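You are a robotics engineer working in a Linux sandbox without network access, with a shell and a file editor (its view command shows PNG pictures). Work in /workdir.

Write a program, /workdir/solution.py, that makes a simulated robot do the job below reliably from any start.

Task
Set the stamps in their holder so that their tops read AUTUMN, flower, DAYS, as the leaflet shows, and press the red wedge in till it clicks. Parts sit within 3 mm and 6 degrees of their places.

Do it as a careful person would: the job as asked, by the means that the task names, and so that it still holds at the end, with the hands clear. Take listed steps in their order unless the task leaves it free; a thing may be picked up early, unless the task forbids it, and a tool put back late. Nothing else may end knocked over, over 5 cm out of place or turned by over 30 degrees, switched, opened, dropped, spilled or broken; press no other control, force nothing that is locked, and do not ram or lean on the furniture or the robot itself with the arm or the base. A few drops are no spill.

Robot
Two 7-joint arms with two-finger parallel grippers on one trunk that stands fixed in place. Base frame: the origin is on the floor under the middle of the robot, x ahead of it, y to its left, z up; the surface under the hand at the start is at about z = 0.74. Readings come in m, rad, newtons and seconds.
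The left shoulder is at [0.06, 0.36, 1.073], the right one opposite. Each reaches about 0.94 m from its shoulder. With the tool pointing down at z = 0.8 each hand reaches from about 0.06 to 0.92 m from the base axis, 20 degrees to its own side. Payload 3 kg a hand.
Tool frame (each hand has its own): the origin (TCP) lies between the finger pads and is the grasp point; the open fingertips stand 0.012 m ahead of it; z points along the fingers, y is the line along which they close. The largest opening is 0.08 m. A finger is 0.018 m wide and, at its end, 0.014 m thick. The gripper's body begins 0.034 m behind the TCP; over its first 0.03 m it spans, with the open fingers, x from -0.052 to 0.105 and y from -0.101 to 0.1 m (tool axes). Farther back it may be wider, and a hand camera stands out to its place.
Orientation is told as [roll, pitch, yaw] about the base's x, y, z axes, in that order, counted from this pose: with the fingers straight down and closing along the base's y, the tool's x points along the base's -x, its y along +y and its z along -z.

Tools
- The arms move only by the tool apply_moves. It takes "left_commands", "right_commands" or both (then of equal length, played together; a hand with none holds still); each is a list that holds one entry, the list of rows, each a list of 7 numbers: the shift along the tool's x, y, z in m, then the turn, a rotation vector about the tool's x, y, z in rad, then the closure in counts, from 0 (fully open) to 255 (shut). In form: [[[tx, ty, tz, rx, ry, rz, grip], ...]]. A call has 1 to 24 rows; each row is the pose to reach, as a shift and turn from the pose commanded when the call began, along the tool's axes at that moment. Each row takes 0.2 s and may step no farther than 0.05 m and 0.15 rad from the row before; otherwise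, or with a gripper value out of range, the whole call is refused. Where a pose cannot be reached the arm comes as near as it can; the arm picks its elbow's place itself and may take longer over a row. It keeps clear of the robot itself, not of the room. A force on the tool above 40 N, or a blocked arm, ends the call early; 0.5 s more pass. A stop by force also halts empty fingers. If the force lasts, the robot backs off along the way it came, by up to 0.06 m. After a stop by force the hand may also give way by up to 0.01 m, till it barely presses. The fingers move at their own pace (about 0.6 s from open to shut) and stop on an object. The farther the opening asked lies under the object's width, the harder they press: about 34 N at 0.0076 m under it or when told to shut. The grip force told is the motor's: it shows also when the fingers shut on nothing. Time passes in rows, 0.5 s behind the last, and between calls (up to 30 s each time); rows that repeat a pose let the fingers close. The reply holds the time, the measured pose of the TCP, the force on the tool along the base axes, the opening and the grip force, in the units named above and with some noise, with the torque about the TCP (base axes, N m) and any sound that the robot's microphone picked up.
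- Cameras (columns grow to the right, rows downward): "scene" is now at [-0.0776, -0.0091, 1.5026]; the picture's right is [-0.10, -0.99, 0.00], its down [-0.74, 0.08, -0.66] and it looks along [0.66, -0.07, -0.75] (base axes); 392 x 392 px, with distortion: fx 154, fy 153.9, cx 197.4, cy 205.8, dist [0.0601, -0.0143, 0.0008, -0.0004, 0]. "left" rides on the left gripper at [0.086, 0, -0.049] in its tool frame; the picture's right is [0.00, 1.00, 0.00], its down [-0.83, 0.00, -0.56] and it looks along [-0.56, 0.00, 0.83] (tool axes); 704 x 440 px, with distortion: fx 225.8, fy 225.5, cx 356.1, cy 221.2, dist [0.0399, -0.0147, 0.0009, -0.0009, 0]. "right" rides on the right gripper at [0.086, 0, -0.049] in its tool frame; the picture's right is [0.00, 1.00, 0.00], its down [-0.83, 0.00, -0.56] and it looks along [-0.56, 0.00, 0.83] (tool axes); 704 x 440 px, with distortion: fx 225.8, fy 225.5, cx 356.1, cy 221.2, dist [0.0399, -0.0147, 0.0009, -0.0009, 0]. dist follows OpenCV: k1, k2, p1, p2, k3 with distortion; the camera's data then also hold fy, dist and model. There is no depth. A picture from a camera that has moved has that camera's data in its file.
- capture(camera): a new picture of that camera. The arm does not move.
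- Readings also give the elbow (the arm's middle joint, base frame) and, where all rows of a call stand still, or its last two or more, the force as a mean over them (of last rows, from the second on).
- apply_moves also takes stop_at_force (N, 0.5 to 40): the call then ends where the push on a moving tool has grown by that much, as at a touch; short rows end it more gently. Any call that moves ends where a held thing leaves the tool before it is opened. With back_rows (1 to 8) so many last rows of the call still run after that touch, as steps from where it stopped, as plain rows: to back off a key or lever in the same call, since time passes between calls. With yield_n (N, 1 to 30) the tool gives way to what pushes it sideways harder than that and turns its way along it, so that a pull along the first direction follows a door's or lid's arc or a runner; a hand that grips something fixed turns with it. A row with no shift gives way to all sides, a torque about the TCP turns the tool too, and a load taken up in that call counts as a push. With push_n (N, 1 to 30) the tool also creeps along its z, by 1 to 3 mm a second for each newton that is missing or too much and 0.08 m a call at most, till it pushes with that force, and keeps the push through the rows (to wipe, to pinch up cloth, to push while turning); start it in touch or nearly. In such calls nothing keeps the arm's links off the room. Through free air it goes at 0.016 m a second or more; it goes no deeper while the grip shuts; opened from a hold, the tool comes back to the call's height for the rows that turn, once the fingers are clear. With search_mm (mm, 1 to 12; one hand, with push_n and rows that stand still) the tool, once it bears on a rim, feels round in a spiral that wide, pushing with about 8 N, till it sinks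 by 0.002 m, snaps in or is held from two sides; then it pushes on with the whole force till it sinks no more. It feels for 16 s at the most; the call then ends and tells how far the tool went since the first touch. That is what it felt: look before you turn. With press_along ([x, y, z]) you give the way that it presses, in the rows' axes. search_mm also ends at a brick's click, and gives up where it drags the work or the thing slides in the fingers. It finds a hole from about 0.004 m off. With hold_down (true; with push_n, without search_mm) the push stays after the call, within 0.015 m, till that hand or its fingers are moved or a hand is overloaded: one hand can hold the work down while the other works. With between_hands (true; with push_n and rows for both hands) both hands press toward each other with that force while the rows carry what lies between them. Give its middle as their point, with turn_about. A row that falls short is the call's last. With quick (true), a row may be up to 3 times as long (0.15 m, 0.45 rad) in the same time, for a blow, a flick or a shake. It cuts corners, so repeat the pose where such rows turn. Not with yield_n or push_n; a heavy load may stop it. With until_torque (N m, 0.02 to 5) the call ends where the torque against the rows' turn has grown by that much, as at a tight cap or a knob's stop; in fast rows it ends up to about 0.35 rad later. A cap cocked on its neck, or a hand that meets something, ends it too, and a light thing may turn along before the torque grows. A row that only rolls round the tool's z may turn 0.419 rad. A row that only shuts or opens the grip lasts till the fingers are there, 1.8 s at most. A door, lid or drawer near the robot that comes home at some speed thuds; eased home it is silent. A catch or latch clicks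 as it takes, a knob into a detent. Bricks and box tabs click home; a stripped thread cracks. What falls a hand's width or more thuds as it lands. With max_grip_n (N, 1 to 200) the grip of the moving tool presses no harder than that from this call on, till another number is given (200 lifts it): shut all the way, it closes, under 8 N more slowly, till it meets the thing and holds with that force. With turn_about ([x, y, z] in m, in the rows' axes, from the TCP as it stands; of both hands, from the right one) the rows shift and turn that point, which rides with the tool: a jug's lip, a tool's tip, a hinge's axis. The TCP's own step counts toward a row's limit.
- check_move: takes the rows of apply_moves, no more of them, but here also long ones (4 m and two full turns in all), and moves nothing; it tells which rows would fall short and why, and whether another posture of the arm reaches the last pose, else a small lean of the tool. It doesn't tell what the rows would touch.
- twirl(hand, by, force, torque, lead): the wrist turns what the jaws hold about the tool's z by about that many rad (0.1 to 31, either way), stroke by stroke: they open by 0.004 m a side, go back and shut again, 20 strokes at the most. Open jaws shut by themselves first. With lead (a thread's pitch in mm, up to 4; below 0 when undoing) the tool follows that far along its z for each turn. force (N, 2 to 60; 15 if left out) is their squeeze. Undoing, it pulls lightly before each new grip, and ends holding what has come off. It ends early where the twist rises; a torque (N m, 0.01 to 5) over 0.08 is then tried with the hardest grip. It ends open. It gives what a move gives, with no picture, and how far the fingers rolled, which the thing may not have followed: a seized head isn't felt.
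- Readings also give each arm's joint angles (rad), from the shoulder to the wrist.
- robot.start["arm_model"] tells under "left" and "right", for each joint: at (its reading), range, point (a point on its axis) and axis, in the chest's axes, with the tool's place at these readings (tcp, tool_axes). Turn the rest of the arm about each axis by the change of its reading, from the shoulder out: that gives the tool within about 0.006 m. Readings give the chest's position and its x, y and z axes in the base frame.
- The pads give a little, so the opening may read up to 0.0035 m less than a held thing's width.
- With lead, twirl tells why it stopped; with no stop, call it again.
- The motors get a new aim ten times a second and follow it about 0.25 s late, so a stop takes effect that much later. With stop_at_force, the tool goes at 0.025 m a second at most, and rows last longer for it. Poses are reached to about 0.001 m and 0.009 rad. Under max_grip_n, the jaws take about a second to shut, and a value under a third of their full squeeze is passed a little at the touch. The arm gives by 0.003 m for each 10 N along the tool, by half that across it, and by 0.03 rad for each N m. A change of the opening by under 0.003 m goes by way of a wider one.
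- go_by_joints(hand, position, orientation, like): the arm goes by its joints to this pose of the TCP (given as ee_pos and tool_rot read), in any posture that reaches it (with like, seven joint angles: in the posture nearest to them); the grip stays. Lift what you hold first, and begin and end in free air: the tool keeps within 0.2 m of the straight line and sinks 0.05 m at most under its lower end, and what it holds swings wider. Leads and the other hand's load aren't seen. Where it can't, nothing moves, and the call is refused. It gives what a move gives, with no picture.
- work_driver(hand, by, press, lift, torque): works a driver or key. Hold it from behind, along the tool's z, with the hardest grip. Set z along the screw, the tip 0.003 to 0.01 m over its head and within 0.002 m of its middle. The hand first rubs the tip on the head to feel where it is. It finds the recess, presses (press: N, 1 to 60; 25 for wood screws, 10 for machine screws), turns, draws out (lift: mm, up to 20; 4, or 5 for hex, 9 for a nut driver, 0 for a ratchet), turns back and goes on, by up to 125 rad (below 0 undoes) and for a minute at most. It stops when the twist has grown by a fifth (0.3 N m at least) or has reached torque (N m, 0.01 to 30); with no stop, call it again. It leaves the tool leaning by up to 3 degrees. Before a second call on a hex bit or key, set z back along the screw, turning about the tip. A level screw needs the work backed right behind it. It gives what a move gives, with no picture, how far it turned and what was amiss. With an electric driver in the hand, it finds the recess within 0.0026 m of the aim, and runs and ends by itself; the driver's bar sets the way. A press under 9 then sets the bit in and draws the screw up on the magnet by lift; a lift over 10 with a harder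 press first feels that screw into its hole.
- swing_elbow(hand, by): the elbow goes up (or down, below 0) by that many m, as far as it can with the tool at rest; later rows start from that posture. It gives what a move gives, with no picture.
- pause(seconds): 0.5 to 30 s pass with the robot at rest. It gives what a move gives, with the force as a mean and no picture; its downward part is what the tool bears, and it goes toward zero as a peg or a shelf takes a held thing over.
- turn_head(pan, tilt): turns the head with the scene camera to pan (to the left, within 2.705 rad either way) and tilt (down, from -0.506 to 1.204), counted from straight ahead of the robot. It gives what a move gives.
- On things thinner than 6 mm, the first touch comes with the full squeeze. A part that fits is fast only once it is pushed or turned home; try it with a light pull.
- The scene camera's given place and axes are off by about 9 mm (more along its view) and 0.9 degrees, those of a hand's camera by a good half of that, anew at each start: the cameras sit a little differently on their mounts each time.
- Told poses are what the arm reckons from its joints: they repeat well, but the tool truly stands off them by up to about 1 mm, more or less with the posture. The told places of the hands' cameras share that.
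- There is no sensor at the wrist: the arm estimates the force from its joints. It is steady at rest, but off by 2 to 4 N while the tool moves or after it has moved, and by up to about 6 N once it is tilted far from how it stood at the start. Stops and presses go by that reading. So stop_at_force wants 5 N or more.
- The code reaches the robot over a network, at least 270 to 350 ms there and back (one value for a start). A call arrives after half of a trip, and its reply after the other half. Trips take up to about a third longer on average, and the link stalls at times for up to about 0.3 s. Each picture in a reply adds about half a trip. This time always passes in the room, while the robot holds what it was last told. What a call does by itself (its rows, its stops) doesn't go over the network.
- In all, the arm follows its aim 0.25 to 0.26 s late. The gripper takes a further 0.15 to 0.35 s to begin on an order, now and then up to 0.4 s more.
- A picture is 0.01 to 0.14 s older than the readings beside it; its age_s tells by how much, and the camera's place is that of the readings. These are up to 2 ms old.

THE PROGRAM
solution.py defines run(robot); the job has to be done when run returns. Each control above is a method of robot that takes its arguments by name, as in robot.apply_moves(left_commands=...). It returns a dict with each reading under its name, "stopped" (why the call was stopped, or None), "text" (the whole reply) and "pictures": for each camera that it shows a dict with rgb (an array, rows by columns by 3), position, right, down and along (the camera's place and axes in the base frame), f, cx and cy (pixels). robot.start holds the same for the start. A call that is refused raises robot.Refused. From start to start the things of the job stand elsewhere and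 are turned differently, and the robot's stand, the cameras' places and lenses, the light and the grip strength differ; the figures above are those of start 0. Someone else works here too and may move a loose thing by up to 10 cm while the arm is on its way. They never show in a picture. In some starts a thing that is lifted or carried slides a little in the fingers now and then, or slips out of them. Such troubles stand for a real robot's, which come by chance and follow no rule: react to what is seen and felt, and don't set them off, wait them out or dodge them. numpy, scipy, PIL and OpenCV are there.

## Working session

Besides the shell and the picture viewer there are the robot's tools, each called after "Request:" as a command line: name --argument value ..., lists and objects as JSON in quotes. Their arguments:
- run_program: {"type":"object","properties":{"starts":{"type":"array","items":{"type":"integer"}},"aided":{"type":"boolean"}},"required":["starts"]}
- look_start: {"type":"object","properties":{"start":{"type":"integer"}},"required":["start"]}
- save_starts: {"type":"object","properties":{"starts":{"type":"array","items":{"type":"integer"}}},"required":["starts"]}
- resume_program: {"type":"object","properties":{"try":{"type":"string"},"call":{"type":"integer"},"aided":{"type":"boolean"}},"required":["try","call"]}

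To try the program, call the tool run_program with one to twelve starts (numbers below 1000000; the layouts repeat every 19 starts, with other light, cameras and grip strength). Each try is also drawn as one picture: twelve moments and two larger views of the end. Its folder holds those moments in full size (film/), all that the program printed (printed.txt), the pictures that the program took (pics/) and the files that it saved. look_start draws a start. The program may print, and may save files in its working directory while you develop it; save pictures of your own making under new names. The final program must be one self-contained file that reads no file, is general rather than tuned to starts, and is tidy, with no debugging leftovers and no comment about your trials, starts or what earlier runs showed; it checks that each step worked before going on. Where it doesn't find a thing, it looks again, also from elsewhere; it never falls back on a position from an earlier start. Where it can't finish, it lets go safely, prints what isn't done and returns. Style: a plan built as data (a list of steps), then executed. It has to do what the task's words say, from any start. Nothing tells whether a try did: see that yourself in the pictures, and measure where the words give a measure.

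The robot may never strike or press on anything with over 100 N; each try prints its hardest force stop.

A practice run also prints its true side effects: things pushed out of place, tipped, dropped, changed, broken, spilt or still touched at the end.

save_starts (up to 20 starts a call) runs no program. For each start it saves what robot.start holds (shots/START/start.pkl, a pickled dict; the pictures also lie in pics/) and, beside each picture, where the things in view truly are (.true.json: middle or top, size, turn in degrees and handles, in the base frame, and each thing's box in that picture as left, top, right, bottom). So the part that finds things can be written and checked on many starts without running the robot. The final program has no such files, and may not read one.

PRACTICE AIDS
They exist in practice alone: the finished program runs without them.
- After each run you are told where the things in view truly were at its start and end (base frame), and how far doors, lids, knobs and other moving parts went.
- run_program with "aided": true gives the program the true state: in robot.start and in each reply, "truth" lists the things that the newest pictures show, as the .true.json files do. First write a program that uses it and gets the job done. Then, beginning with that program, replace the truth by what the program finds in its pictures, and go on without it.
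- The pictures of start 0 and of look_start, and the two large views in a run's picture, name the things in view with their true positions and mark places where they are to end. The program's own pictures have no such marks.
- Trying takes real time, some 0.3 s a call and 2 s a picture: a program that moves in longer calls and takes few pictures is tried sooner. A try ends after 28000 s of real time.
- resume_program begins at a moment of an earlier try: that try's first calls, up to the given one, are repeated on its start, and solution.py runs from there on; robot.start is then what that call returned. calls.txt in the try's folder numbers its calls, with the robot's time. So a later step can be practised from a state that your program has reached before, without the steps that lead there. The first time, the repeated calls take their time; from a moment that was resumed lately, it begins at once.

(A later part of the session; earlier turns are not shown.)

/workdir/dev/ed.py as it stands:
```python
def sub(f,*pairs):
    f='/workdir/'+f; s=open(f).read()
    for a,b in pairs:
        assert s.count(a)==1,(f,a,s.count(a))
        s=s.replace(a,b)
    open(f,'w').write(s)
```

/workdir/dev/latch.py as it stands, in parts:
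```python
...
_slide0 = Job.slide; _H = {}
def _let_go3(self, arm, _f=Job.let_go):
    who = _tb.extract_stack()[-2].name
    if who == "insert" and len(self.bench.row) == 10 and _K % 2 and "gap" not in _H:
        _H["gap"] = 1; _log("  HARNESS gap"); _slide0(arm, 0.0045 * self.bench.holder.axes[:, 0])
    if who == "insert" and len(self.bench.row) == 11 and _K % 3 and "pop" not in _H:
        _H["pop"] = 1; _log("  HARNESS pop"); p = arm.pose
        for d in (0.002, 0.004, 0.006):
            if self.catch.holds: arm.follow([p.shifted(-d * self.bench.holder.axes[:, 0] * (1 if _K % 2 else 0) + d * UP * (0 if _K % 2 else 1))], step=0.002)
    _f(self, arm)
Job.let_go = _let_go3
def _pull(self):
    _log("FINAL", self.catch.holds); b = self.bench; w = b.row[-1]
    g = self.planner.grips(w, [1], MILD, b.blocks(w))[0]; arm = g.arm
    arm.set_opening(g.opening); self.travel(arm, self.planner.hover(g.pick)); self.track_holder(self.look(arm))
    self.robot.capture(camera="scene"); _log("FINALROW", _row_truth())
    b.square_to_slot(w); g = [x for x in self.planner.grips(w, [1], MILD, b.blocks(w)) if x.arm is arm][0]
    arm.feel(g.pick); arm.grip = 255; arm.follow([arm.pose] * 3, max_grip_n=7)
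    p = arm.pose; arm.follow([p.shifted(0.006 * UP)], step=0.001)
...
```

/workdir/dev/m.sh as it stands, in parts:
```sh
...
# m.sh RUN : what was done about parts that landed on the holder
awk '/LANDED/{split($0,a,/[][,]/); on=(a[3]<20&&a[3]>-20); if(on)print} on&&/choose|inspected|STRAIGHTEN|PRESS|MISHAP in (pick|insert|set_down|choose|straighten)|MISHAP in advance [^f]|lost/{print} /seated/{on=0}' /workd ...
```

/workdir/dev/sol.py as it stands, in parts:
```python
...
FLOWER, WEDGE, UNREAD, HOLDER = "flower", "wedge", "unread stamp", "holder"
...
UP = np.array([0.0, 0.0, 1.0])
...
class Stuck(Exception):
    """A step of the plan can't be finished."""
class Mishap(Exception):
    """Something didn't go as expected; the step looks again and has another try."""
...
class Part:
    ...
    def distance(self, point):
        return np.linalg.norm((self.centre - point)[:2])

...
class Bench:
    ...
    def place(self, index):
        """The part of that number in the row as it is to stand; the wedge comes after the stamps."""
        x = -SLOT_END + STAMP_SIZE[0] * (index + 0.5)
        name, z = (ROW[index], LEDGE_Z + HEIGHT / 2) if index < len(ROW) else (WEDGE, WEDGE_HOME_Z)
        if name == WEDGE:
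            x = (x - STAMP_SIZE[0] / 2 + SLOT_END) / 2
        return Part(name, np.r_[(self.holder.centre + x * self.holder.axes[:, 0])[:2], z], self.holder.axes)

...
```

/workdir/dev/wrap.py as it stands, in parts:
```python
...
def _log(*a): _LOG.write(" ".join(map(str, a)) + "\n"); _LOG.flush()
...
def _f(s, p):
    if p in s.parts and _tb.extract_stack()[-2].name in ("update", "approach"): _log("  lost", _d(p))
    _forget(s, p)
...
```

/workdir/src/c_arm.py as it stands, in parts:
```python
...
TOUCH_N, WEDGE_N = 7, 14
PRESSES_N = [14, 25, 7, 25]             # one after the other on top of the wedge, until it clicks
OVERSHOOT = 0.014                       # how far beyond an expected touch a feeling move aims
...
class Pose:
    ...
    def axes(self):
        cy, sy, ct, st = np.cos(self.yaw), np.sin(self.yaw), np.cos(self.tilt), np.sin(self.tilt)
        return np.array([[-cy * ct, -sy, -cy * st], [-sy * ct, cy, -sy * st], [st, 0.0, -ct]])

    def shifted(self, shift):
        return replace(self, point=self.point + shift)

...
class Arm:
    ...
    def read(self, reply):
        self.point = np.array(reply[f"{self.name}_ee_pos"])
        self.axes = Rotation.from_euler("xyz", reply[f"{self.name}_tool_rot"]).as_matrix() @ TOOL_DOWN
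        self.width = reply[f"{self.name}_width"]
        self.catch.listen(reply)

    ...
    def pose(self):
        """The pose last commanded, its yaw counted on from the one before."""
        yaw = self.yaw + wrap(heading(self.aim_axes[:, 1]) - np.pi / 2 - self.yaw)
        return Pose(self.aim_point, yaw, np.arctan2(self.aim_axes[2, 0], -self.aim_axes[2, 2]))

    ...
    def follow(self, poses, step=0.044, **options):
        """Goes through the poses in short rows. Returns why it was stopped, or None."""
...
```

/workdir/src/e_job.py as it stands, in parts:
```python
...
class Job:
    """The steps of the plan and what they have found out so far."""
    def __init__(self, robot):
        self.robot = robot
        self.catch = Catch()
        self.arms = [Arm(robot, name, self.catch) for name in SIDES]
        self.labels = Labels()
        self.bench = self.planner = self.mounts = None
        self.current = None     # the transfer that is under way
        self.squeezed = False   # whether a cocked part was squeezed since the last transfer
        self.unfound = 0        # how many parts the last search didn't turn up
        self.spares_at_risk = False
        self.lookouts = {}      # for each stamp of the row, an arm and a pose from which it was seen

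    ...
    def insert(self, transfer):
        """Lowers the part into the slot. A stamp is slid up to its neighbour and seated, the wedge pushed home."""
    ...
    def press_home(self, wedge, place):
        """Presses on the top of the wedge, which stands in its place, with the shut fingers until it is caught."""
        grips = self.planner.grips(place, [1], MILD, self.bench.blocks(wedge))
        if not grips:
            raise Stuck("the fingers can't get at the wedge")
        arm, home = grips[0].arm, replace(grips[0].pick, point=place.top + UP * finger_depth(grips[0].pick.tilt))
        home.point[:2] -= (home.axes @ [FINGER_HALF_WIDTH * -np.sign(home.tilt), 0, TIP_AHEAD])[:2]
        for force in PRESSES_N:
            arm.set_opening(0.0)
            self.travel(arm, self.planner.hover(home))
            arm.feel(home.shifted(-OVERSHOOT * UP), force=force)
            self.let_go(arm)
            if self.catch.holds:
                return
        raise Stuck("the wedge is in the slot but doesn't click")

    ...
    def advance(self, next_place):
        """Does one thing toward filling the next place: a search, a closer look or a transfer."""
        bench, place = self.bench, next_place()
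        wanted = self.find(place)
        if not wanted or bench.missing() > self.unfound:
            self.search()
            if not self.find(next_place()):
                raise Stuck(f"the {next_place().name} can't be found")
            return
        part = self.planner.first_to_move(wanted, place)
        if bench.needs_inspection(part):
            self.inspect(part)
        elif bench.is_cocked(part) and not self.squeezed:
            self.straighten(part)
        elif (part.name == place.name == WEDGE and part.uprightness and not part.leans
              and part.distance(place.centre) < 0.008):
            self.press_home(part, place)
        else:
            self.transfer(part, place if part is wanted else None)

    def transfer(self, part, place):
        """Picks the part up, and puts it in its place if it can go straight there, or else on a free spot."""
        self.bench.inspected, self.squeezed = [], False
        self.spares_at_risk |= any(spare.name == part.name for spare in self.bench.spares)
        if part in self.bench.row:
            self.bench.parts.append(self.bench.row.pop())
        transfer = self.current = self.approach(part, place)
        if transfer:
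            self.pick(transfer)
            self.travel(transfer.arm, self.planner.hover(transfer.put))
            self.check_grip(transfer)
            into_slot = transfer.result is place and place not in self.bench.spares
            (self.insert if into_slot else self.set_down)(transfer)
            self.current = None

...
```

Request:
run_program --starts '[112,113,114,115,116,117,118,119]' --aided true

```text
start 112: the program ran to its end; ended at 736 s after 408 calls; force stops 0; side effects: none; picture: runs/035_start112/film.png
truly, at the start (base frame, m): letter a stamp middle [0.544, 0.222, 0.776], turned -72.0 degrees; letter a stamp middle [0.545, -0.024, 0.776], turned 32.0 degrees; letter d stamp middle [0.468, 0.022, 0.776], turned 98.0 degrees; letter m stamp middle [0.639, 0.032, 0.776], turned 67.0 degrees; letter n stamp middle [0.493, 0.199, 0.776], turned -17.0 degrees; letter s stamp middle [0.486, -0.262, 0.776], turned 116.0 degrees; letter t stamp middle [0.543, -0.299, 0.776], turned 94.0 degrees; letter u stamp middle [0.735, -0.212, 0.776], turned -170.0 degrees; letter u stamp middle [0.601, -0.379, 0.758], turned -109.0 degrees; letter y stamp middle [0.613, -0.105, 0.776], turned -146.0 degrees; flower stamp middle [0.492, -0.152, 0.776], turned -118.0 degrees; locking wedge middle [0.562, -0.096, 0.776], turned -120.0 degrees; letter e stamp middle [0.585, 0.24, 0.776], turned -98.0 degrees; letter o stamp middle [0.53, 0.13, 0.776], turned -104.0 degrees; letter r stamp middle [0.64, -0.17, 0.776], turned -81.0 degrees; stamp project board middle [0.63, -0.02, 0.755], turned -90.0 degrees
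truly, at the end (base frame, m): letter a stamp middle [0.706, 0.077, 0.78], turned -90.0 degrees; letter a stamp middle [0.705, -0.068, 0.78], turned -90.0 degrees; letter d stamp middle [0.706, -0.049, 0.78], turned -90.0 degrees; letter m stamp middle [0.705, 0.005, 0.78], turned -90.0 degrees; letter n stamp middle [0.706, -0.013, 0.78], turned -90.0 degrees; letter s stamp middle [0.705, -0.104, 0.78], turned -91.0 degrees; letter t stamp middle [0.705, 0.041, 0.78], turned -90.0 degrees; letter u stamp middle [0.705, 0.059, 0.78], turned -90.0 degrees; letter u stamp middle [0.705, 0.023, 0.78], turned -90.0 degrees; letter y stamp middle [0.705, -0.086, 0.78], turned -90.0 degrees; flower stamp middle [0.705, -0.031, 0.78], turned -90.0 degrees; locking wedge middle [0.705, -0.12, 0.783], turned -90.0 degrees; cloth middle [0.624, 0.483, 0.746], its own corners [[0.486, 0.585, 0.743], [0.485, 0.378, 0.745], [0.775, 0.403, 0.741], [0.762, 0.541, 0.741]], 59% lying open; letter e stamp middle [0.585, 0.24, 0.776], turned -98.0 degrees
Trying again: no grip on the flower
The stamps are set and the wedge has clicked.

start 113: the program ran to its end; ended at 814 s after 439 calls; force stops 0; side effects: none; picture: runs/035_start113/film.png
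truly, at the start (base frame, m): letter a stamp middle [0.809, 0.286, 0.776], turned -15.0 degrees; letter a stamp middle [0.856, 0.05, 0.776], turned -18.0 degrees; letter d stamp middle [0.65, -0.057, 0.776], turned -178.0 degrees; letter m stamp middle [0.684, -0.035, 0.776], turned -159.0 degrees; letter n stamp middle [0.688, 0.325, 0.776], turned -89.0 degrees; letter s stamp middle [0.605, 0.06, 0.776], turned 42.0 degrees; letter t stamp middle [0.594, -0.007, 0.776], turned 159.0 degrees; letter u stamp middle [0.765, -0.206, 0.776], turned 81.0 degrees; letter u stamp middle [0.672, 0.055, 0.776], turned 46.0 degrees; letter y stamp middle [0.608, -0.059, 0.776], turned -3.0 degrees; flower stamp middle [0.688, -0.382, 0.749], turned 134.0 degrees; locking wedge middle [0.786, -0.277, 0.776], turned -38.0 degrees; letter e stamp middle [0.685, 0.29, 0.776], turned -98.0 degrees; letter o stamp middle [0.63, 0.18, 0.776], turned -104.0 degrees; letter r stamp middle [0.74, -0.12, 0.776], turned -81.0 degrees; cloth middle [0.724, 0.533, 0.746], its own corners [[0.586, 0.635, 0.743], [0.585, 0.428, 0.745], [0.875, 0.453, 0.741], [0.862, 0.591, 0.741]], 59% lying open
truly, at the end (base frame, m): letter a stamp middle [0.805, -0.017, 0.78], turned -90.0 degrees; letter a stamp middle [0.806, 0.127, 0.78], turned -90.0 degrees; letter d stamp middle [0.806, 0.001, 0.78], turned -90.0 degrees; letter m stamp middle [0.805, 0.055, 0.78], turned -90.0 degrees; letter n stamp middle [0.806, 0.037, 0.78], turned -90.0 degrees; letter s stamp middle [0.806, -0.053, 0.78], turned -90.0 degrees; letter t stamp middle [0.805, 0.091, 0.78], turned -90.0 degrees; letter u stamp middle [0.805, 0.073, 0.78], turned -90.0 degrees; letter u stamp middle [0.805, 0.109,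 0.78], turned -90.0 degrees; letter y stamp middle [0.805, -0.035, 0.78], turned -90.0 degrees; flower stamp middle [0.805, 0.019, 0.78], turned -90.0 degrees; locking wedge middle [0.806, -0.07, 0.784], turned 90.0 degrees
The stamps are set and the wedge has clicked.

start 114: the program ran to its end; ended at 1075 s after 559 calls; force stops 0; side effects: none; picture: runs/035_start114/film.png
truly, at the start (base frame, m): letter a stamp middle [0.78, 0.281, 0.776], turned 69.0 degrees; letter a stamp middle [0.565, 0.006, 0.776], turned 122.0 degrees; letter d stamp middle [0.468, -0.113, 0.749], turned 81.0 degrees; letter m stamp middle [0.771, 0.242, 0.776], turned 151.0 degrees; letter n stamp middle [0.826, -0.112, 0.776], turned 147.0 degrees; letter s stamp middle [0.785, -0.232, 0.776], turned -163.0 degrees; letter t stamp middle [0.612, -0.09, 0.776], turned -39.0 degrees; letter u stamp middle [0.844, -0.043, 0.776], turned 74.0 degrees; letter u stamp middle [0.785, -0.286, 0.776], turned -60.0 degrees; letter y stamp middle [0.818, -0.19, 0.776], turned 89.0 degrees; flower stamp middle [0.745, -0.389, 0.749], turned 80.0 degrees; locking wedge middle [0.663, -0.075, 0.776], turned -121.0 degrees; letter e stamp middle [0.635, 0.24, 0.776], turned -98.0 degrees; letter o stamp middle [0.58, 0.13, 0.776], turned -104.0 degrees; letter r stamp middle [0.69, -0.17, 0.776], turned -81.0 degrees; cloth middle [0.674, 0.483, 0.746], its own corners [[0.536, 0.586, 0.743], [0.535, 0.378, 0.745], [0.825, 0.403, 0.741], [0.811, 0.542, 0.741]], 59% lying open
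truly, at the end (base frame, m): letter a stamp middle [0.756, 0.076, 0.78], turned -90.0 degrees; letter a stamp middle [0.755, -0.068, 0.78], turned -90.0 degrees; letter d stamp middle [0.755, -0.05, 0.78], turned -90.0 degrees; letter m stamp middle [0.755, 0.004, 0.78], turned -90.0 degrees; letter n stamp middle [0.756, -0.014, 0.78], turned -90.0 degrees; letter s stamp middle [0.755, -0.104, 0.78], turned -90.0 degrees; letter t stamp middle [0.756, 0.04, 0.78], turned -90.0 degrees; letter u stamp middle [0.756, 0.058, 0.78], turned -90.0 degrees; letter u stamp middle [0.755, 0.022, 0.78], turned -90.0 degrees; letter y stamp middle [0.755, -0.086, 0.78], turned -90.0 degrees; flower stamp middle [0.755, -0.032, 0.78], turned 90.0 degrees; locking wedge middle [0.756, -0.119, 0.784], turned -89.0 degrees; cloth middle [0.674, 0.483, 0.746], its own corners [[0.536, 0.586, 0.743], [0.535, 0.378, 0.745], [0.825, 0.403, 0.741], [0.811, 0.542, 0.741]], 59% lying open; letter e stamp middle [0.635, 0.24, 0.776], turned -98.0 degrees
Trying again: no grip on the unread stamp
Trying again: stopped in row 8 (right hand): the held thing left the tool; the commanded pose is now the measured one
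The stamps are set and the wedge has clicked.

start 115: the program ran to its end; ended at 738 s after 418 calls; force stops 0; side effects: none; picture: runs/035_start115/film.png
truly, at the start (base frame, m): letter a stamp middle [0.557, 0.215, 0.776], turned 126.0 degrees; letter a stamp middle [0.814, -0.061, 0.776], turned -74.0 degrees; letter d stamp middle [0.671, 0.064, 0.776], turned -177.0 degrees; letter m stamp middle [0.644, -0.031, 0.776], turned -147.0 degrees; letter n stamp middle [0.696, -0.078, 0.776], turned -43.0 degrees; letter s stamp middle [0.823, 0.007, 0.776], turned 144.0 degrees; letter t stamp middle [0.794, -0.299, 0.776], turned 117.0 degrees; letter u stamp middle [0.653, -0.248, 0.776], turned 28.0 degrees; letter u stamp middle [0.533, -0.252, 0.776], turned 26.0 degrees; letter y stamp middle [0.555, -0.081, 0.776], turned -9.0 degrees; flower stamp middle [0.676, -0.357, 0.776], turned 115.0 degrees; locking wedge middle [0.586, 0.012, 0.776], turned 68.0 degrees; letter e stamp middle [0.635, 0.24, 0.776], turned -98.0 degrees; letter o stamp middle [0.58, 0.13, 0.776], turned -104.0 degrees; letter r stamp middle [0.69, -0.17, 0.776], turned -81.0 degrees; stamp holder middle [0.755, -0.02, 0.768], turned -90.0 degrees
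truly, at the end (base frame, m): letter a stamp middle [0.755, -0.066, 0.78], turned -90.0 degrees; letter a stamp middle [0.756, 0.078, 0.78], turned -90.0 degrees; letter d stamp middle [0.755, -0.048, 0.78], turned -90.0 degrees; letter m stamp middle [0.755, 0.006, 0.78], turned -90.0 degrees; letter n stamp middle [0.755, -0.012, 0.78], turned -90.0 degrees; letter s stamp middle [0.755, -0.102, 0.78], turned -90.0 degrees; letter t stamp middle [0.755, 0.042, 0.78], turned -90.0 degrees; letter u stamp middle [0.756, 0.06, 0.78], turned -90.0 degrees; letter u stamp middle [0.755, 0.024, 0.78], turned -90.0 degrees; letter y stamp middle [0.755, -0.084, 0.78], turned -90.0 degrees; flower stamp middle [0.755, -0.03, 0.78], turned 90.0 degrees; locking wedge middle [0.755, -0.121, 0.783], turned 90.0 degrees; cloth middle [0.674, 0.483, 0.746], its own corners [[0.536, 0.585, 0.743], [0.535, 0.378, 0.745], [0.825, 0.403, 0.741], [0.812, 0.541, 0.741]], 59% lying open; letter e stamp middle [0.635, 0.24, 0.776], turned -98.0 degrees
Trying again: stopped in row 15 (left hand): the held thing left the tool; the commanded pose is now the measured one
Trying again: stopped in row 6 (left hand): the held thing left the tool; the commanded pose is now the measured one
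Stopped: the wedge is in the slot but doesn't click. Not done: press the wedge in till it clicks; see that the spare stamps stand as before; take the hands clear; pull.

start 116: the program ran to its end; ended at 628 s after 387 calls; force stops 0; side effects: none; picture: runs/035_start116/film.png
truly, at the start (base frame, m): letter a stamp middle [0.613, 0.168, 0.776], turned 71.0 degrees; letter a stamp middle [0.644, 0.034, 0.776], turned 30.0 degrees; letter d stamp middle [0.614, 0.342, 0.776], turned -27.0 degrees; letter m stamp middle [0.561, 0.186, 0.776], turned -95.0 degrees; letter n stamp middle [0.685, 0.33, 0.776], turned -141.0 degrees; letter s stamp middle [0.597, -0.041, 0.776], turned -22.0 degrees; letter t stamp middle [0.63, -0.251, 0.751], turned 173.0 degrees; letter u stamp middle [0.505, 0.14, 0.776], turned 38.0 degrees; letter u stamp middle [0.537, -0.042, 0.776], turned 114.0 degrees; letter y stamp middle [0.58, 0.036, 0.776], turned -8.0 degrees; flower stamp middle [0.769, 0.106, 0.776], turned -63.0 degrees; locking wedge middle [0.446, -0.023, 0.758], turned 152.0 degrees; letter o stamp middle [0.53, 0.28, 0.776], turned -104.0 degrees; letter e stamp middle [0.585, 0.39, 0.776], turned -98.0 degrees; stamp project board middle [0.63, 0.13, 0.755], turned -90.0 degrees; letter r stamp middle [0.64, -0.02, 0.776], turned -81.0 degrees
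truly, at the end (base frame, m): letter a stamp middle [0.705, 0.083, 0.78], turned -90.0 degrees; letter a stamp middle [0.705, 0.227, 0.78], turned -90.0 degrees; letter d stamp middle [0.705, 0.101, 0.78], turned -90.0 degrees; letter m stamp middle [0.705, 0.155, 0.78], turned -90.0 degrees; letter n stamp middle [0.705, 0.137, 0.78], turned -90.0 degrees; letter s stamp middle [0.705, 0.046, 0.78], turned -90.0 degrees; letter t stamp middle [0.705, 0.191, 0.78], turned -90.0 degrees; letter u stamp middle [0.705, 0.209, 0.78], turned -90.0 degrees; letter u stamp middle [0.705, 0.173, 0.78], turned -90.0 degrees; letter y stamp middle [0.705, 0.064, 0.78], turned -90.0 degrees; flower stamp middle [0.705, 0.119, 0.78], turned -90.0 degrees; locking wedge middle [0.705, 0.03, 0.784], turned 89.0 degrees; letter e stamp middle [0.585, 0.39, 0.776], turned -98.0 degrees; letter o stamp middle [0.53, 0.28, 0.776], turned -104.0 degrees; cloth middle [0.624, 0.633, 0.746], its own corners [[0.486, 0.735, 0.743], [0.485, 0.528, 0.745], [0.775, 0.553, 0.741], [0.761, 0.692, 0.741]], 59% lying open
Trying again: stopped in row 9 (right hand): the held thing left the tool; the commanded pose is now the measured one
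The stamps are set and the wedge has clicked.

start 117: the program ran to its end; ended at 867 s after 482 calls; force stops 0; side effects: none; picture: runs/035_start117/film.png
truly, at the start (base frame, m): letter a stamp middle [0.574, 0.178, 0.776], turned 38.0 degrees; letter a stamp middle [0.69, -0.006, 0.776], turned -52.0 degrees; letter d stamp middle [0.854, 0.014, 0.776], turned 86.0 degrees; letter m stamp middle [0.513, 0.048, 0.751], turned -80.0 degrees; letter n stamp middle [0.669, -0.06, 0.776], turned 43.0 degrees; letter s stamp middle [0.782, -0.257, 0.776], turned -178.0 degrees; letter t stamp middle [0.61, -0.208, 0.776], turned -154.0 degrees; letter u stamp middle [0.591, -0.106, 0.776], turned 80.0 degrees; letter u stamp middle [0.751, -0.372, 0.749], turned 145.0 degrees; letter y stamp middle [0.537, -0.019, 0.758], turned 90.0 degrees; flower stamp middle [0.723, 0.045, 0.776], turned -69.0 degrees; locking wedge middle [0.766, -0.306, 0.776], turned -148.0 degrees; letter o stamp middle [0.63, 0.18, 0.776], turned -104.0 degrees; letter r stamp middle [0.74, -0.12, 0.776], turned -81.0 degrees; letter e stamp middle [0.685, 0.29, 0.776], turned -98.0 degrees; stamp project board middle [0.73, 0.03, 0.755], turned -90.0 degrees
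truly, at the end (base frame, m): letter a stamp middle [0.805, -0.017, 0.78], turned -90.0 degrees; letter a stamp middle [0.804, 0.127, 0.78], turned -90.0 degrees; letter d stamp middle [0.805, 0.001, 0.78], turned -90.0 degrees; letter m stamp middle [0.805, 0.055, 0.78], turned -90.0 degrees; letter n stamp middle [0.805, 0.037, 0.78], turned 90.0 degrees; letter s stamp middle [0.805, -0.053, 0.78], turned -90.0 degrees; letter t stamp middle [0.805, 0.091, 0.78], turned -90.0 degrees; letter u stamp middle [0.805, 0.109, 0.78], turned -90.0 degrees; letter u stamp middle [0.805, 0.073, 0.78], turned -90.0 degrees; letter y stamp middle [0.805, -0.035, 0.78], turned -90.0 degrees; flower stamp middle [0.805, 0.019, 0.78], turned -90.0 degrees; locking wedge middle [0.805, -0.069, 0.784], turned -90.0 degrees
The stamps are set and the wedge has clicked.

start 118: the program ran to its end; ended at 688 s after 373 calls; force stops 0; side effects: none; picture: runs/035_start118/film.png
truly, at the start (base frame, m): letter a stamp middle [0.629, 0.072, 0.776], turned -73.0 degrees; letter a stamp middle [0.553, -0.055, 0.776], turned 31.0 degrees; letter d stamp middle [0.706, 0.147, 0.776], turned -38.0 degrees; letter m stamp middle [0.757, 0.23, 0.776], turned -60.0 degrees; letter n stamp middle [0.745, -0.141, 0.776], turned -159.0 degrees; letter s stamp middle [0.821, -0.03, 0.776], turned 24.0 degrees; letter t stamp middle [0.816, -0.157, 0.776], turned -139.0 degrees; letter u stamp middle [0.841, -0.101, 0.776], turned -72.0 degrees; letter u stamp middle [0.6, -0.25, 0.776], turned -42.0 degrees; letter y stamp middle [0.582, -0.312, 0.776], turned -14.0 degrees; flower stamp middle [0.631, 0.196, 0.776], turned 48.0 degrees; locking wedge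 middle [0.803, -0.222, 0.776], turned 158.0 degrees; letter o stamp middle [0.58, 0.18, 0.776], turned -104.0 degrees; letter e stamp middle [0.635, 0.29, 0.776], turned -98.0 degrees; stamp project board middle [0.68, 0.03, 0.755], turned -90.0 degrees; stamp holder middle [0.755, 0.03, 0.768], turned -90.0 degrees
truly, at the end (base frame, m): letter a stamp middle [0.755, 0.126, 0.78], turned -90.0 degrees; letter a stamp middle [0.755, -0.018, 0.78], turned -90.0 degrees; letter d stamp middle [0.755, 0.0, 0.78], turned -90.0 degrees; letter m stamp middle [0.755, 0.054, 0.78], turned -90.0 degrees; letter n stamp middle [0.755, 0.036, 0.78], turned -90.0 degrees; letter s stamp middle [0.755, -0.054, 0.78], turned -90.0 degrees; letter t stamp middle [0.755, 0.09, 0.78], turned -90.0 degrees; letter u stamp middle [0.755, 0.108, 0.78], turned -90.0 degrees; letter u stamp middle [0.755, 0.072, 0.78], turned -90.0 degrees; letter y stamp middle [0.755, -0.036, 0.78], turned -90.0 degrees; flower stamp middle [0.755, 0.018, 0.78], turned 90.0 degrees; locking wedge middle [0.755, -0.07, 0.784], turned -89.0 degrees; cloth middle [0.674, 0.533, 0.746], its own corners [[0.536, 0.636, 0.743], [0.535, 0.428, 0.745], [0.825, 0.453, 0.741], [0.811, 0.592, 0.741]], 59% lying open; letter e stamp middle [0.635, 0.29, 0.776], turned -98.0 degrees
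The stamps are set and the wedge has clicked.

start 119: the program ran to its end; ended at 752 s after 420 calls; force stops 0; side effects: none; picture: runs/035_start119/film.png
truly, at the start (base frame, m): letter a stamp middle [0.754, -0.145, 0.776], turned -133.0 degrees; letter a stamp middle [0.66, -0.133, 0.776], turned 62.0 degrees; letter d stamp middle [0.573, -0.162, 0.776], turned -61.0 degrees; letter m stamp middle [0.757, 0.139, 0.776], turned 86.0 degrees; letter n stamp middle [0.692, -0.06, 0.776], turned -15.0 degrees; letter s stamp middle [0.673, -0.324, 0.776], turned -119.0 degrees; letter t stamp middle [0.736, -0.028, 0.776], turned -139.0 degrees; letter u stamp middle [0.567, -0.301, 0.776], turned -60.0 degrees; letter u stamp middle [0.798, -0.231, 0.776], turned 139.0 degrees; letter y stamp middle [0.676, -0.389, 0.776], turned 63.0 degrees; flower stamp middle [0.85, -0.036, 0.776], turned 111.0 degrees; locking wedge middle [0.878, -0.111, 0.776], turned -164.0 degrees; letter o stamp middle [0.63, 0.08, 0.776], turned -104.0 degrees; letter r stamp middle [0.74, -0.22, 0.776], turned -81.0 degrees; letter e stamp middle [0.685, 0.19, 0.776], turned -98.0 degrees; stamp project board middle [0.73, -0.07, 0.755], turned -90.0 degrees
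truly, at the end (base frame, m): letter a stamp middle [0.805, -0.117, 0.78], turned -90.0 degrees; letter a stamp middle [0.806, 0.027, 0.78], turned -90.0 degrees; letter d stamp middle [0.805, -0.099, 0.78], turned -90.0 degrees; letter m stamp middle [0.805, -0.045, 0.78], turned -90.0 degrees; letter n stamp middle [0.806, -0.063, 0.78], turned -90.0 degrees; letter s stamp middle [0.805, -0.153, 0.78], turned -90.0 degrees; letter t stamp middle [0.805, -0.009, 0.78], turned -90.0 degrees; letter u stamp middle [0.805, -0.027, 0.78], turned -90.0 degrees; letter u stamp middle [0.805, 0.009, 0.78], turned -90.0 degrees; letter y stamp middle [0.805, -0.135, 0.78], turned -90.0 degrees; flower stamp middle [0.805, -0.081, 0.78], turned 90.0 degrees; locking wedge middle [0.806, -0.169, 0.784], turned -89.0 degrees
The stamps are set and the wedge has clicked.
```

```bash
cd /workdir && for s in 112 113 114 115 116 117 118 119; do echo == $s; grep -E "^CLOSE|PUSHED|^CENTRED|HARNESS|heard|  PRESS|^FINAL|^PULLED" runs/035_start$s/log.txt | sed -E 's/ q4,7=[^ ]+//; s/ U-[0-9.]+ T.* (A[0-9.]+ Y)/ .. \1/; s/holder \[[0-9.]+, /h[/; s/ r\[[^]]*\]//' | cut -c1-130; done
```

```text
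== 112
CLOSE gap 1.0 h[-0.019, 0.768] A-97.0 .. A47.0 Y65.0 S84.0
CLOSED h[-0.019, 0.768] A-97.0 .. A47.0 Y65.0 S84.0
  PUSHED A 1.0 of 1.4
CENTRED h[-0.019, 0.768] A-96.0 .. A48.0 Y66.0 S84.0
    #380 676s r n15 F p[705.5, -124.2, 798.6] f[2.3, 0.4, 1.7] w21.3 {'stopped': 'touch', 'heard': 'snap'}
  HARNESS pop
    #381 678s r n2 p[705.2, -123.8, 800.3] f[1.9, 0.9, 0.8] w21.3 {'heard': 'pop'}
  PRESS
    #386 687s r n15 F p[706.4, -119.1, 813.3] f[1.0, 0.0, 1.1] w0.0 {'stopped': 'touch', 'heard': 'snap'}
FINAL True
FINALROW h[-0.02, 0.768] A-97.0 .. A47.0 Y65.0 S84.0 wedge100.0
PULLED holds True [(0.787, 2), (0.771, 2)]
== 113
  HARNESS gap
CLOSE gap 1.0 h[0.031, 0.768] A-97.0 .. A47.0 Y65.0 S84.0
CLOSED h[0.031, 0.768] A-97.0 .. A47.0 Y65.0 S84.0
  PUSHED A 1.7 of 1.4
CENTRED h[0.031, 0.768] A-96.0 .. A49.0 Y67.0 S85.0
    #411 754s r n18 F p[806.1, -75.9, 798.6] f[-1.3, 0.2, 1.3] w21.2 {'stopped': 'touch', 'heard': 'snap'}
  HARNESS pop
    #415 760s r n1 p[806.1, -65.0, 798.1] f[0.3, 0.6, -0.1] w31.2 {'heard': 'pop'}
  PRESS
    #424 779s r n18 F p[807.0, -63.7, 816.1] f[-1.1, -1.0, 2.3] w0.0 {'stopped': 'touch', 'heard': 'snap'}
FINAL True
FINALROW h[0.031, 0.768] A-96.0 .. A48.0 Y66.0 S84.0 wedge100.0
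    #433 801s r n3 p[807.0, -76.4, 798.8] f[0.1, 0.3, -0.3] w21.8 {'heard': 'pop'}
PULLED holds False [(0.789, 0), (0.768, 0)]
== 114
CLOSE gap 0.2 h[-0.019, 0.768] A-97.0 .. A48.0 Y66.0 S84.0
CLOSED h[-0.019, 0.768] A-97.0 .. A48.0 Y66.0 S84.0
  PUSHED A 0.5 of 1.4
  PUSHED A 1.1 of 0.9
CENTRED h[-0.019, 0.768] A-95.0 .. A49.0 Y67.0 S85.0
    #535 1019s r n15 F p[755.4, -123.7, 799.4] f[2.7, -1.0, 1.9] w21.3 {'stopped': 'touch', 'heard': 'snap'}
FINAL True
FINALROW h[-0.019, 0.768] A-95.0 .. A49.0 Y67.0 S85.0 wedge100.0
    #554 1065s r n7 p[755.6, -124.0, 805.4] f[3.5, -1.3, 1.1] w22.0 {'heard': 'pop'}
PULLED holds False [(0.789, 0), (0.768, 0)]
== 115
  HARNESS gap
CLOSE gap 1.4 h[-0.019, 0.768] A-97.0 .. A47.0 Y65.0 S84.0
CLOSED h[-0.019, 0.768] A-97.0 .. A47.0 Y65.0 S84.0
  PUSHED A 1.3 of 1.4
CENTRED h[-0.019, 0.768] A-96.0 .. A48.0 Y66.0 S84.0
    #390 689s r n14 F p[755.2, -123.1, 799.1] f[0.0, 0.3, 1.7] w21.3 {'stopped': 'touch', 'heard': 'snap'}
  HARNESS pop
    #393 692s r n2 p[754.5, -117.0, 799.1] f[-0.4, -6.3, 2.0] w21.3 {'heard': 'pop'}
  PRESS
== 116
CLOSE gap 0.8 h[0.131, 0.768] A-97.0 .. A48.0 Y66.0 S85.0
CLOSED h[0.131, 0.768] A-97.0 .. A48.0 Y66.0 S85.0
  PUSHED A 0.9 of 1.4
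CENTRED h[0.131, 0.768] A-96.0 .. A48.0 Y66.0 S85.0
    #363 586s l n15 F p[705.3, 26.0, 799.0] f[-3.1, 1.7, 0.1] w21.4 {'stopped': 'touch', 'heard': 'snap'}
  HARNESS pop
FINAL True
FINALROW h[0.13, 0.768] A-97.0 .. A47.0 Y66.0 S84.0 wedge100.0
    #382 619s l n7 p[704.8, 26.6, 804.6] f[-0.5, 0.3, -1.1] w21.8 {'heard': 'pop'}
PULLED holds False [(0.789, 0), (0.768, 0)]
== 117
  HARNESS gap
CLOSE gap 1.4 h[0.031, 0.768] A-97.0 .. A47.0 Y65.0 S84.0
  PUSHED S -3.2 of -6.0
CLOSED h[0.031, 0.768] A-97.0 .. A48.0 Y66.0 S84.0
  PUSHED A 0.9 of 1.4
CENTRED h[0.031, 0.768] A-96.0 .. A48.0 Y66.0 S84.0
    #467 833s r n18 F p[805.2, -76.3, 798.7] f[-1.8, -0.4, 1.3] w21.5 {'stopped': 'touch', 'heard': 'snap'}
FINAL True
FINALROW h[0.031, 0.768] A-96.0 .. A48.0 Y66.0 S84.0 wedge100.0
    #477 858s r n7 p[805.0, -75.9, 804.2] f[-1.2, -0.8, -0.4] w22.0 {'heard': 'pop'}
PULLED holds False [(0.789, 0), (0.768, 0)]
== 118
CLOSE gap 0.3 h[0.031, 0.768] A-97.0 .. A47.0 Y66.0 S84.0
CLOSED h[0.031, 0.768] A-97.0 .. A47.0 Y66.0 S84.0
  PUSHED A 0.9 of 1.4
CENTRED h[0.031, 0.768] A-96.0 .. A48.0 Y66.0 S84.0
    #351 642s r n15 F p[754.8, -72.4, 798.7] f[0.3, 0.2, -0.6] w21.5 {'stopped': 'touch', 'heard': 'snap'}
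  HARNESS pop
    #353 645s r n2 p[755.1, -73.1, 802.9] f[-0.2, 0.6, -0.8] w21.5 {'heard': 'pop'}
  PRESS
    #358 655s r n14 F p[755.7, -69.0, 813.2] f[0.8, -1.1, 1.7] w0.0 {'stopped': 'touch', 'heard': 'snap'}
FINAL True
FINALROW h[0.03, 0.768] A-96.0 .. A48.0 Y66.0 S84.0 wedge100.0
    #368 677s r n7 p[754.9, -73.8, 804.9] f[0.1, 0.6, -0.7] w21.8 {'heard': 'pop'}
PULLED holds False [(0.789, 0), (0.768, 0)]
== 119
  HARNESS gap
CLOSE gap 0.3 h[-0.069, 0.768] A-97.0 .. A47.0 Y66.0 S84.0
CLOSED h[-0.069, 0.768] A-97.0 .. A47.0 Y66.0 S84.0
  PUSHED A 0.9 of 1.4
CENTRED h[-0.069, 0.768] A-96.0 .. A48.0 Y66.0 S84.0
    #402 715s r n15 F p[805.1, -172.9, 798.9] f[-0.7, 1.1, -0.5] w21.3 {'stopped': 'touch', 'heard': 'snap'}
  HARNESS pop
FINAL True
FINALROW h[-0.069, 0.768] A-96.0 .. A48.0 Y66.0 S84.0 wedge100.0
    #415 742s r n7 p[805.9, -172.8, 804.5] f[0.4, 0.1, -0.7] w21.7 {'heard': 'pop'}
PULLED holds False [(0.789, 0), (0.768, 0)]
```

```bash
cd /workdir && awk '/^ADVANCE 11/{f=1} f' runs/035_start115/log.txt | grep -v "pic" | sed -E 's/ q4,7=[^ ]+//' | cut -c1-170 | tail -36
```

```text
    #385 679s r n12 F p[585.0, 8.8, 792.1] r[-0.0, 0.0, 69.0] f[-0.5, -1.0, 0.9] w36.4 
    #386 681s r n1 p[585.0, 8.9, 792.0] r[-0.0, 0.0, 69.0] f[-0.1, -1.4, 0.4] w21.3 
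  gripped holder [0.755, -0.019, 0.768] A-96.0 U-78.0 T-60.0 U-42.0 M-24.0 N-6.0 flower12.0 D30.0 A48.0 Y66.0 S84.0
    #387 683s r n10 p[755.5, -124.0, 854.2] r[0.0, 0.0, 90.0] f[-1.1, 1.0, 0.5] w21.3 
    #389 685s r n1 p[755.2, -123.9, 854.3] r[0.0, 0.0, 90.0] f[0.3, 0.1, 0.6] w21.3 
    #390 689s r n14 F p[755.2, -123.1, 799.1] r[0.0, 0.0, 90.0] f[0.0, 0.3, 1.7] w21.3 {'stopped': 'touch', 'heard': 'snap'}
  HARNESS pop
    #391 690s r n2 p[755.3, -123.1, 799.1] r[0.0, 0.0, 90.0] f[-0.7, -2.8, 1.7] w21.3 
    #392 691s r n2 p[755.4, -122.9, 799.1] r[0.0, 0.0, 90.0] f[-2.0, -8.7, 2.6] w21.3 
    #393 692s r n2 p[754.5, -117.0, 799.1] r[0.0, 0.0, 90.0] f[-0.4, -6.3, 2.0] w21.3 {'heard': 'pop'}
    #394 694s r n1 p[754.5, -117.2, 798.9] r[0.0, 0.0, 90.0] f[-0.4, -1.1, 0.5] w31.4 
    #395 696s r n2 p[754.9, -116.1, 853.1] r[0.0, 0.0, 90.0] f[-0.9, -0.3, 0.1] w31.4 
  PRESS
    #396 697s r n1 p[755.0, -116.2, 854.5] r[0.0, 0.0, 90.0] f[-0.4, -0.9, 0.1] w0.0 
    #397 698s r n1 p[755.4, -120.0, 868.4] r[0.0, -0.0, 90.0] f[0.2, 1.0, 0.6] w0.0 
    #398 702s r n14 F p[755.9, -118.7, 814.1] r[0.0, -0.0, 90.0] f[-0.4, -0.3, 2.5] w0.0 {'stopped': 'touch'}
    #399 703s r n1 p[755.8, -119.7, 813.9] r[0.0, 0.0, 90.0] f[-0.9, -1.5, 3.0] w10.1 
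    #400 704s r n1 p[754.6, -119.4, 854.9] r[0.0, 0.0, 90.0] f[0.2, -0.3, 1.0] w10.1 
    #401 706s r n1 p[755.1, -119.1, 855.9] r[0.0, 0.0, 90.0] f[-0.4, -0.5, 1.5] w0.0 
    #402 707s r n1 p[754.6, -120.4, 868.2] r[0.0, 0.0, 90.0] f[-0.9, -1.7, -0.8] w0.0 
    #403 711s r n14 F p[756.6, -119.8, 813.8] r[0.0, 0.0, 90.0] f[-0.4, -0.4, 4.2] w0.0 {'stopped': 'touch'}
    #404 712s r n1 p[755.3, -120.0, 813.8] r[0.0, 0.0, 90.0] f[-2.3, -0.3, 3.9] w10.4 
    #405 714s r n1 p[755.2, -119.6, 854.5] r[-0.0, 0.0, 90.0] f[-0.7, 0.7, 1.0] w10.1 
    #406 715s r n1 p[755.1, -119.7, 855.0] r[0.0, 0.0, 90.0] f[-0.9, -0.5, 0.5] w0.0 
    #407 716s r n1 p[755.0, -119.8, 868.1] r[0.0, 0.0, 90.0] f[-0.9, 0.2, -0.9] w0.0 
    #408 719s r n14 F p[755.9, -119.6, 814.1] r[0.0, -0.0, 90.0] f[-0.3, -0.6, 1.4] w0.0 {'stopped': 'touch'}
    #409 721s r n1 p[755.0, -119.7, 814.1] r[0.0, -0.0, 90.0] f[-0.1, -0.2, 0.7] w10.1 
    #410 722s r n1 p[754.9, -119.8, 855.6] r[0.0, -0.0, 90.0] f[-0.9, -0.3, 0.4] w10.1 
    #411 724s r n1 p[754.9, -119.8, 856.5] r[0.0, -0.0, 90.0] f[-0.8, -0.4, 0.2] w0.0 
    #412 725s r n1 p[754.8, -120.1, 868.7] r[0.0, 0.0, 90.0] f[-0.5, -0.4, -0.5] w0.0 
    #413 729s r n14 F p[756.3, -119.7, 813.8] r[-0.0, 0.0, 90.0] f[-0.6, 0.2, 4.0] w0.0 {'stopped': 'touch'}
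    #414 731s r n1 p[756.3, -120.0, 814.0] r[-0.0, 0.0, 90.0] f[1.8, -0.4, 4.5] w10.4 
    #415 732s r n1 p[755.5, -119.8, 854.7] r[0.0, 0.0, 90.0] f[-0.4, -0.9, 1.2] w10.1 
    #416 733s r n1 p[755.6, -119.7, 854.6] r[0.0, 0.0, 90.0] f[-0.3, -1.1, 0.9] w10.1 
    #418 738s r n16 p[348.2, -497.8, 1000.6] r[0.0, 0.0, -0.0] f[0.7, 0.6, 1.1] w10.1 
END real 1037 cpu 55
```

```bash
cd /workdir && cat > solution.py <<'EOF'
import numpy as np, cv2
def run(robot):
    s = robot.start
    h = min(("left", "right"), key=lambda h: s[h + "_ee_pos"][2])
    def show(tag, r):
        print(tag, np.round(np.array(r[h + "_ee_pos"]) * 1000, 1), r[h + "_ft_force"], r[h + "_width"], "heard", r.get("heard"), str(r["stopped"])[:20])
    def truth(tag):
        c = robot.capture(camera=h); T = c["truth"] + robot.capture(camera="scene")["truth"]
        print(tag, {t["name"][:8]: (t["centre"], t["tilt"], t["yaw"], t["foot_top_z"]) for t in T if "wedge" in t["name"] or "holder" in t["name"] or "letter s" in t["name"]})
        return c
    def mv(rows, **k): return robot.apply_moves(**{h + "_commands": [rows]}, **k)
    show("start", s); truth("t0")
    # yaw 90: tool x = -y base, tool y = -x base
    show("open", mv([[0.004, 0, 0, 0, 0, 0, 140]] * 3))
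    show("down", mv([[0, 0, 0.0556 * i / 12, 0, 0, 0, 140] for i in range(1, 13)], stop_at_force=7))
    show("shut", mv([[0, 0, 0, 0, 0, 0, 255]])); truth("t1")
    show("push", mv([[0, 0, 0.004 * i, 0, 0, 0, 255] for i in range(1, 4)], stop_at_force=14)); truth("t2")
    show("lift", mv([[0, 0, -0.001 * i, 0, 0, 0, 255] for i in range(1, 5)], stop_at_force=14)); truth("t3")
    show("push", mv([[0, 0, 0.004 * i, 0, 0, 0, 255] for i in range(1, 5)], stop_at_force=14)); truth("t4")
    show("open", mv([[0, 0, 0, 0, 0, 0, 140]]))
    show("up", mv([[0, 0, -0.025 * i, 0, 0, 0, 140] for i in (1, 2)])); truth("t5")
EOF
```

```text
(no output)
```

Request:
resume_program --try "035_start115" --call 416 --aided true

```text
start 115: the program ran to its end; ended at 753 s after 20 calls; force stops 0; side effects: none; picture: runs/036_start115/film.png
truly, at the start (base frame, m): letter a stamp middle [0.557, 0.215, 0.776], turned 126.0 degrees; letter a stamp middle [0.814, -0.061, 0.776], turned -74.0 degrees; letter d stamp middle [0.671, 0.064, 0.776], turned -177.0 degrees; letter m stamp middle [0.644, -0.031, 0.776], turned -147.0 degrees; letter n stamp middle [0.696, -0.078, 0.776], turned -43.0 degrees; letter s stamp middle [0.823, 0.007, 0.776], turned 144.0 degrees; letter t stamp middle [0.794, -0.299, 0.776], turned 117.0 degrees; letter u stamp middle [0.653, -0.248, 0.776], turned 28.0 degrees; letter u stamp middle [0.533, -0.252, 0.776], turned 26.0 degrees; letter y stamp middle [0.555, -0.081, 0.776], turned -9.0 degrees; flower stamp middle [0.676, -0.357, 0.776], turned 115.0 degrees; locking wedge middle [0.586, 0.012, 0.776], turned 68.0 degrees; letter e stamp middle [0.635, 0.24, 0.776], turned -98.0 degrees; letter o stamp middle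 [0.58, 0.13, 0.776], turned -104.0 degrees; letter r stamp middle [0.69, -0.17, 0.776], turned -81.0 degrees; stamp holder middle [0.755, -0.02, 0.768], turned -90.0 degrees
truly, at the end (base frame, m): letter a stamp middle [0.755, -0.066, 0.78], turned -90.0 degrees; letter a stamp middle [0.756, 0.078, 0.78], turned -90.0 degrees; letter d stamp middle [0.755, -0.048, 0.78], turned -90.0 degrees; letter m stamp middle [0.755, 0.006, 0.78], turned -90.0 degrees; letter n stamp middle [0.755, -0.012, 0.78], turned -90.0 degrees; letter s stamp middle [0.755, -0.102, 0.78], turned -90.0 degrees; letter t stamp middle [0.755, 0.042, 0.78], turned -90.0 degrees; letter u stamp middle [0.756, 0.06, 0.78], turned -90.0 degrees; letter u stamp middle [0.755, 0.024, 0.78], turned -90.0 degrees; letter y stamp middle [0.755, -0.084, 0.78], turned -90.0 degrees; flower stamp middle [0.755, -0.03, 0.78], turned 90.0 degrees; locking wedge middle [0.755, -0.121, 0.783], turned 90.0 degrees; letter r stamp middle [0.69, -0.17, 0.776], turned -81.0 degrees; stamp holder middle [0.755, -0.019, 0.768], turned -90.0 degrees; stamp project board middle [0.68, -0.02, 0.755], turned -90.0 degrees; title stamp leaflet middle [0.96, -0.135, 0.873], turned -91.0 degrees
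start [ 755.6 -119.9  854.7] [-0.3, -1.1, 0.9] 0.0101 heard None None
t0 {'letter s': ([0.755, -0.102, 0.78], 0, -90.0, [0.762, 0.798]), 'locking ': ([0.755, -0.121, 0.783], 24, 90.0, [0.764, 0.802]), 'stamp ho': ([0.755, -0.019, 0.768], 0, -90.0, [0.758, 0.779])}
open [ 755.5 -123.7  855.1] [-1.4, 0.7, -0.7] 0.0361 heard None None
down [ 755.5 -124.3  799.6] [-0.1, 0.0, 1.4] 0.0361 heard None None
shut [ 755.6 -124.1  799.8] [0.4, 0.2, 1.7] 0.0213 heard None None
t1 {'letter s': ([0.754, -0.102, 0.78], 0, -90.0, [0.762, 0.798]), 'locking ': ([0.755, -0.121, 0.783], 24, 89.0, [0.764, 0.802]), 'stamp ho': ([0.755, -0.019, 0.768], 0, -90.0, [0.758, 0.779])}
push [ 755.8 -124.   799.6] [-1.2, 0.4, 3.0] 0.0213 heard None stopped in row 3 (ri
t2 {'letter s': ([0.755, -0.102, 0.78], 0, -90.0, [0.762, 0.798]), 'locking ': ([0.756, -0.121, 0.783], 24, 89.0, [0.764, 0.802]), 'stamp ho': ([0.755, -0.019, 0.768], 0, -90.0, [0.758, 0.779])}
lift [ 755.7 -124.2  803.1] [-0.4, -0.3, -0.3] 0.0213 heard None None
t3 {'letter s': ([0.755, -0.102, 0.78], 0, -90.0, [0.762, 0.798]), 'locking ': ([0.755, -0.121, 0.786], 24, 89.0, [0.767, 0.805]), 'stamp ho': ([0.755, -0.019, 0.768], 0, -90.0, [0.758, 0.779])}
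push [ 756.  -124.   799.5] [-0.9, -0.6, 3.7] 0.0213 heard None stopped in row 4 (ri
t4 {'letter s': ([0.755, -0.102, 0.78], 0, -90.0, [0.762, 0.798]), 'locking ': ([0.756, -0.121, 0.783], 24, 89.0, [0.764, 0.802]), 'stamp ho': ([0.755, -0.019, 0.768], 0, -90.0, [0.758, 0.779])}
open [ 755.8 -124.3  798.7] [-1.2, -1.0, 1.5] 0.0364 heard None None
up [ 755.4 -123.9  848.8] [0.2, 0.0, 0.1] 0.0364 heard None None
t5 {'letter s': ([0.755, -0.102, 0.78], 0, -90.0, [0.762, 0.798]), 'locking ': ([0.755, -0.121, 0.783], 24, 90.0, [0.764, 0.802]), 'stamp ho': ([0.755, -0.019, 0.768], 0, -90.0, [0.758, 0.779])}
```

```bash
cd /workdir && ls runs/036_start115/pics | head -4; python3 -c "
import cv2,glob
f=sorted(glob.glob('runs/036_start115/pics/*right*.png'))[0]
im=cv2.imread(f); cv2.imwrite('dev/zz9.png',cv2.resize(im[120:340,230:490],None,fx=3,fy=3,interpolation=cv2.INTER_CUBIC))"
```

```text
463_right.json
463_right.png
464_scene.json
464_scene.png
```

View /workdir/dev/zz9.png

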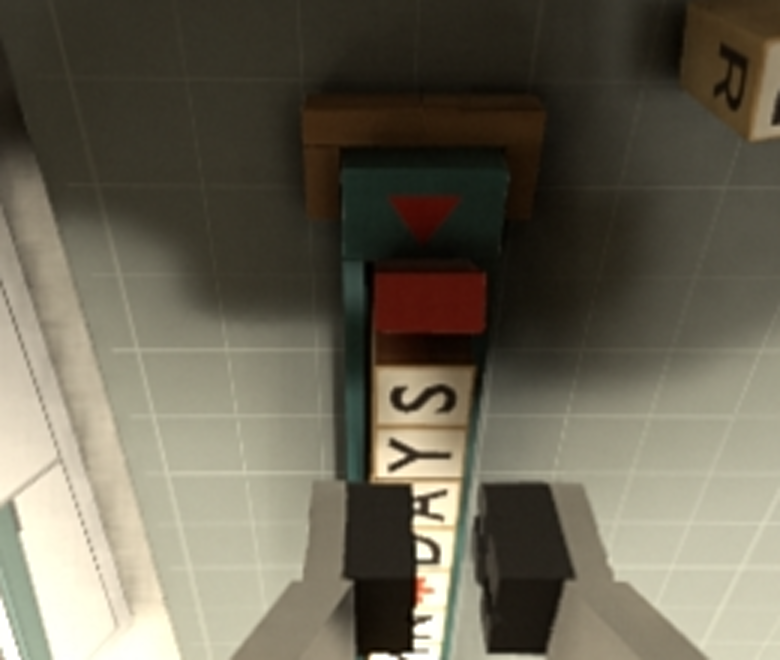

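```bash
cd /workdir && python3 - <<'EOF'
import sys; sys.path.insert(0,'dev')
from ed import sub
sub('src/c_arm.py', ("PRESSES_N = [14, 25, 7, 25]             #", "PRESSES_N = [14, 25]                    #"))
sub('src/e_job.py',
 ('''        self.squeezed = False   # whether a cocked part was squeezed since the last transfer
''','''        self.squeezed = False   # whether a cocked part was squeezed since the last transfer
        self.pressed = False    # whether the wedge was pressed on since the last transfer
'''),
 ('''        for force in PRESSES_N:
''','''        self.bench.inspected, self.pressed = [], True
        for force in PRESSES_N:
'''),
 ('''        raise Stuck("the wedge is in the slot but doesn't click")''','''        raise Mishap("the wedge is in the slot but doesn't click")'''),
 ('''              and part.distance(place.centre) < 0.008):''','''              and part.distance(place.centre) < 0.008 and not self.pressed):'''),
 ('''        self.bench.inspected, self.squeezed = [], False''','''        self.bench.inspected, self.squeezed, self.pressed = [], False, False'''))
s=open('dev/latch.py').read()
a=s.index('def _let_go3'); b=s.index('Job.let_go = _let_go3')
s=s[:a]+'''def _let_go3(self, arm, _f=Job.let_go):
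    who = _tb.extract_stack()[-2].name
    if who == "insert" and len(self.bench.row) == 11 and "pop" not in _H:
        _H["pop"] = 1; _log("  HARNESS pop", _K % 4); p = arm.pose; al = self.bench.holder.axes[:, 0]
        if _K % 4 == 0:
            for d in (0.002, 0.004, 0.006, 0.008):
                if self.catch.holds: arm.follow([p.shifted(-d * al)], step=0.002)
        elif _K % 4 == 1:
            arm.follow([p.shifted(0.004 * UP)], step=0.002); arm.follow([replace(arm.pose, tilt=arm.pose.tilt + 0.35 * np.sign(arm.pose.axes[:, 0] @ al)).shifted(0.007 * al)], step=0.002)
        elif _K % 4 == 2:
            arm.follow([p.shifted(0.005 * UP)], step=0.002); arm.follow([arm.pose.shifted(0.008 * al)], step=0.002)
        else:
            arm.follow([p.shifted(0.012 * UP)], step=0.002); arm.follow([arm.pose.shifted(0.002 * al + 0.002 * self.bench.holder.axes[:, 1])], step=0.002)
        _f(self, arm)
        _log("  WEDGE", [(t["centre"], t["tilt"]) for t in self.robot.capture(camera=arm.name)["truth"] if "wedge" in t["name"] or "holder" in t["name"]])
    else: _f(self, arm)
'''+s[b:]
open('dev/latch.py','w').write(s)
EOF
python3 dev/mk.py dev && cat dev/latch.py >> solution.py && python3 -c "import ast;ast.parse(open('solution.py').read())"
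```

```text
(no output)
```

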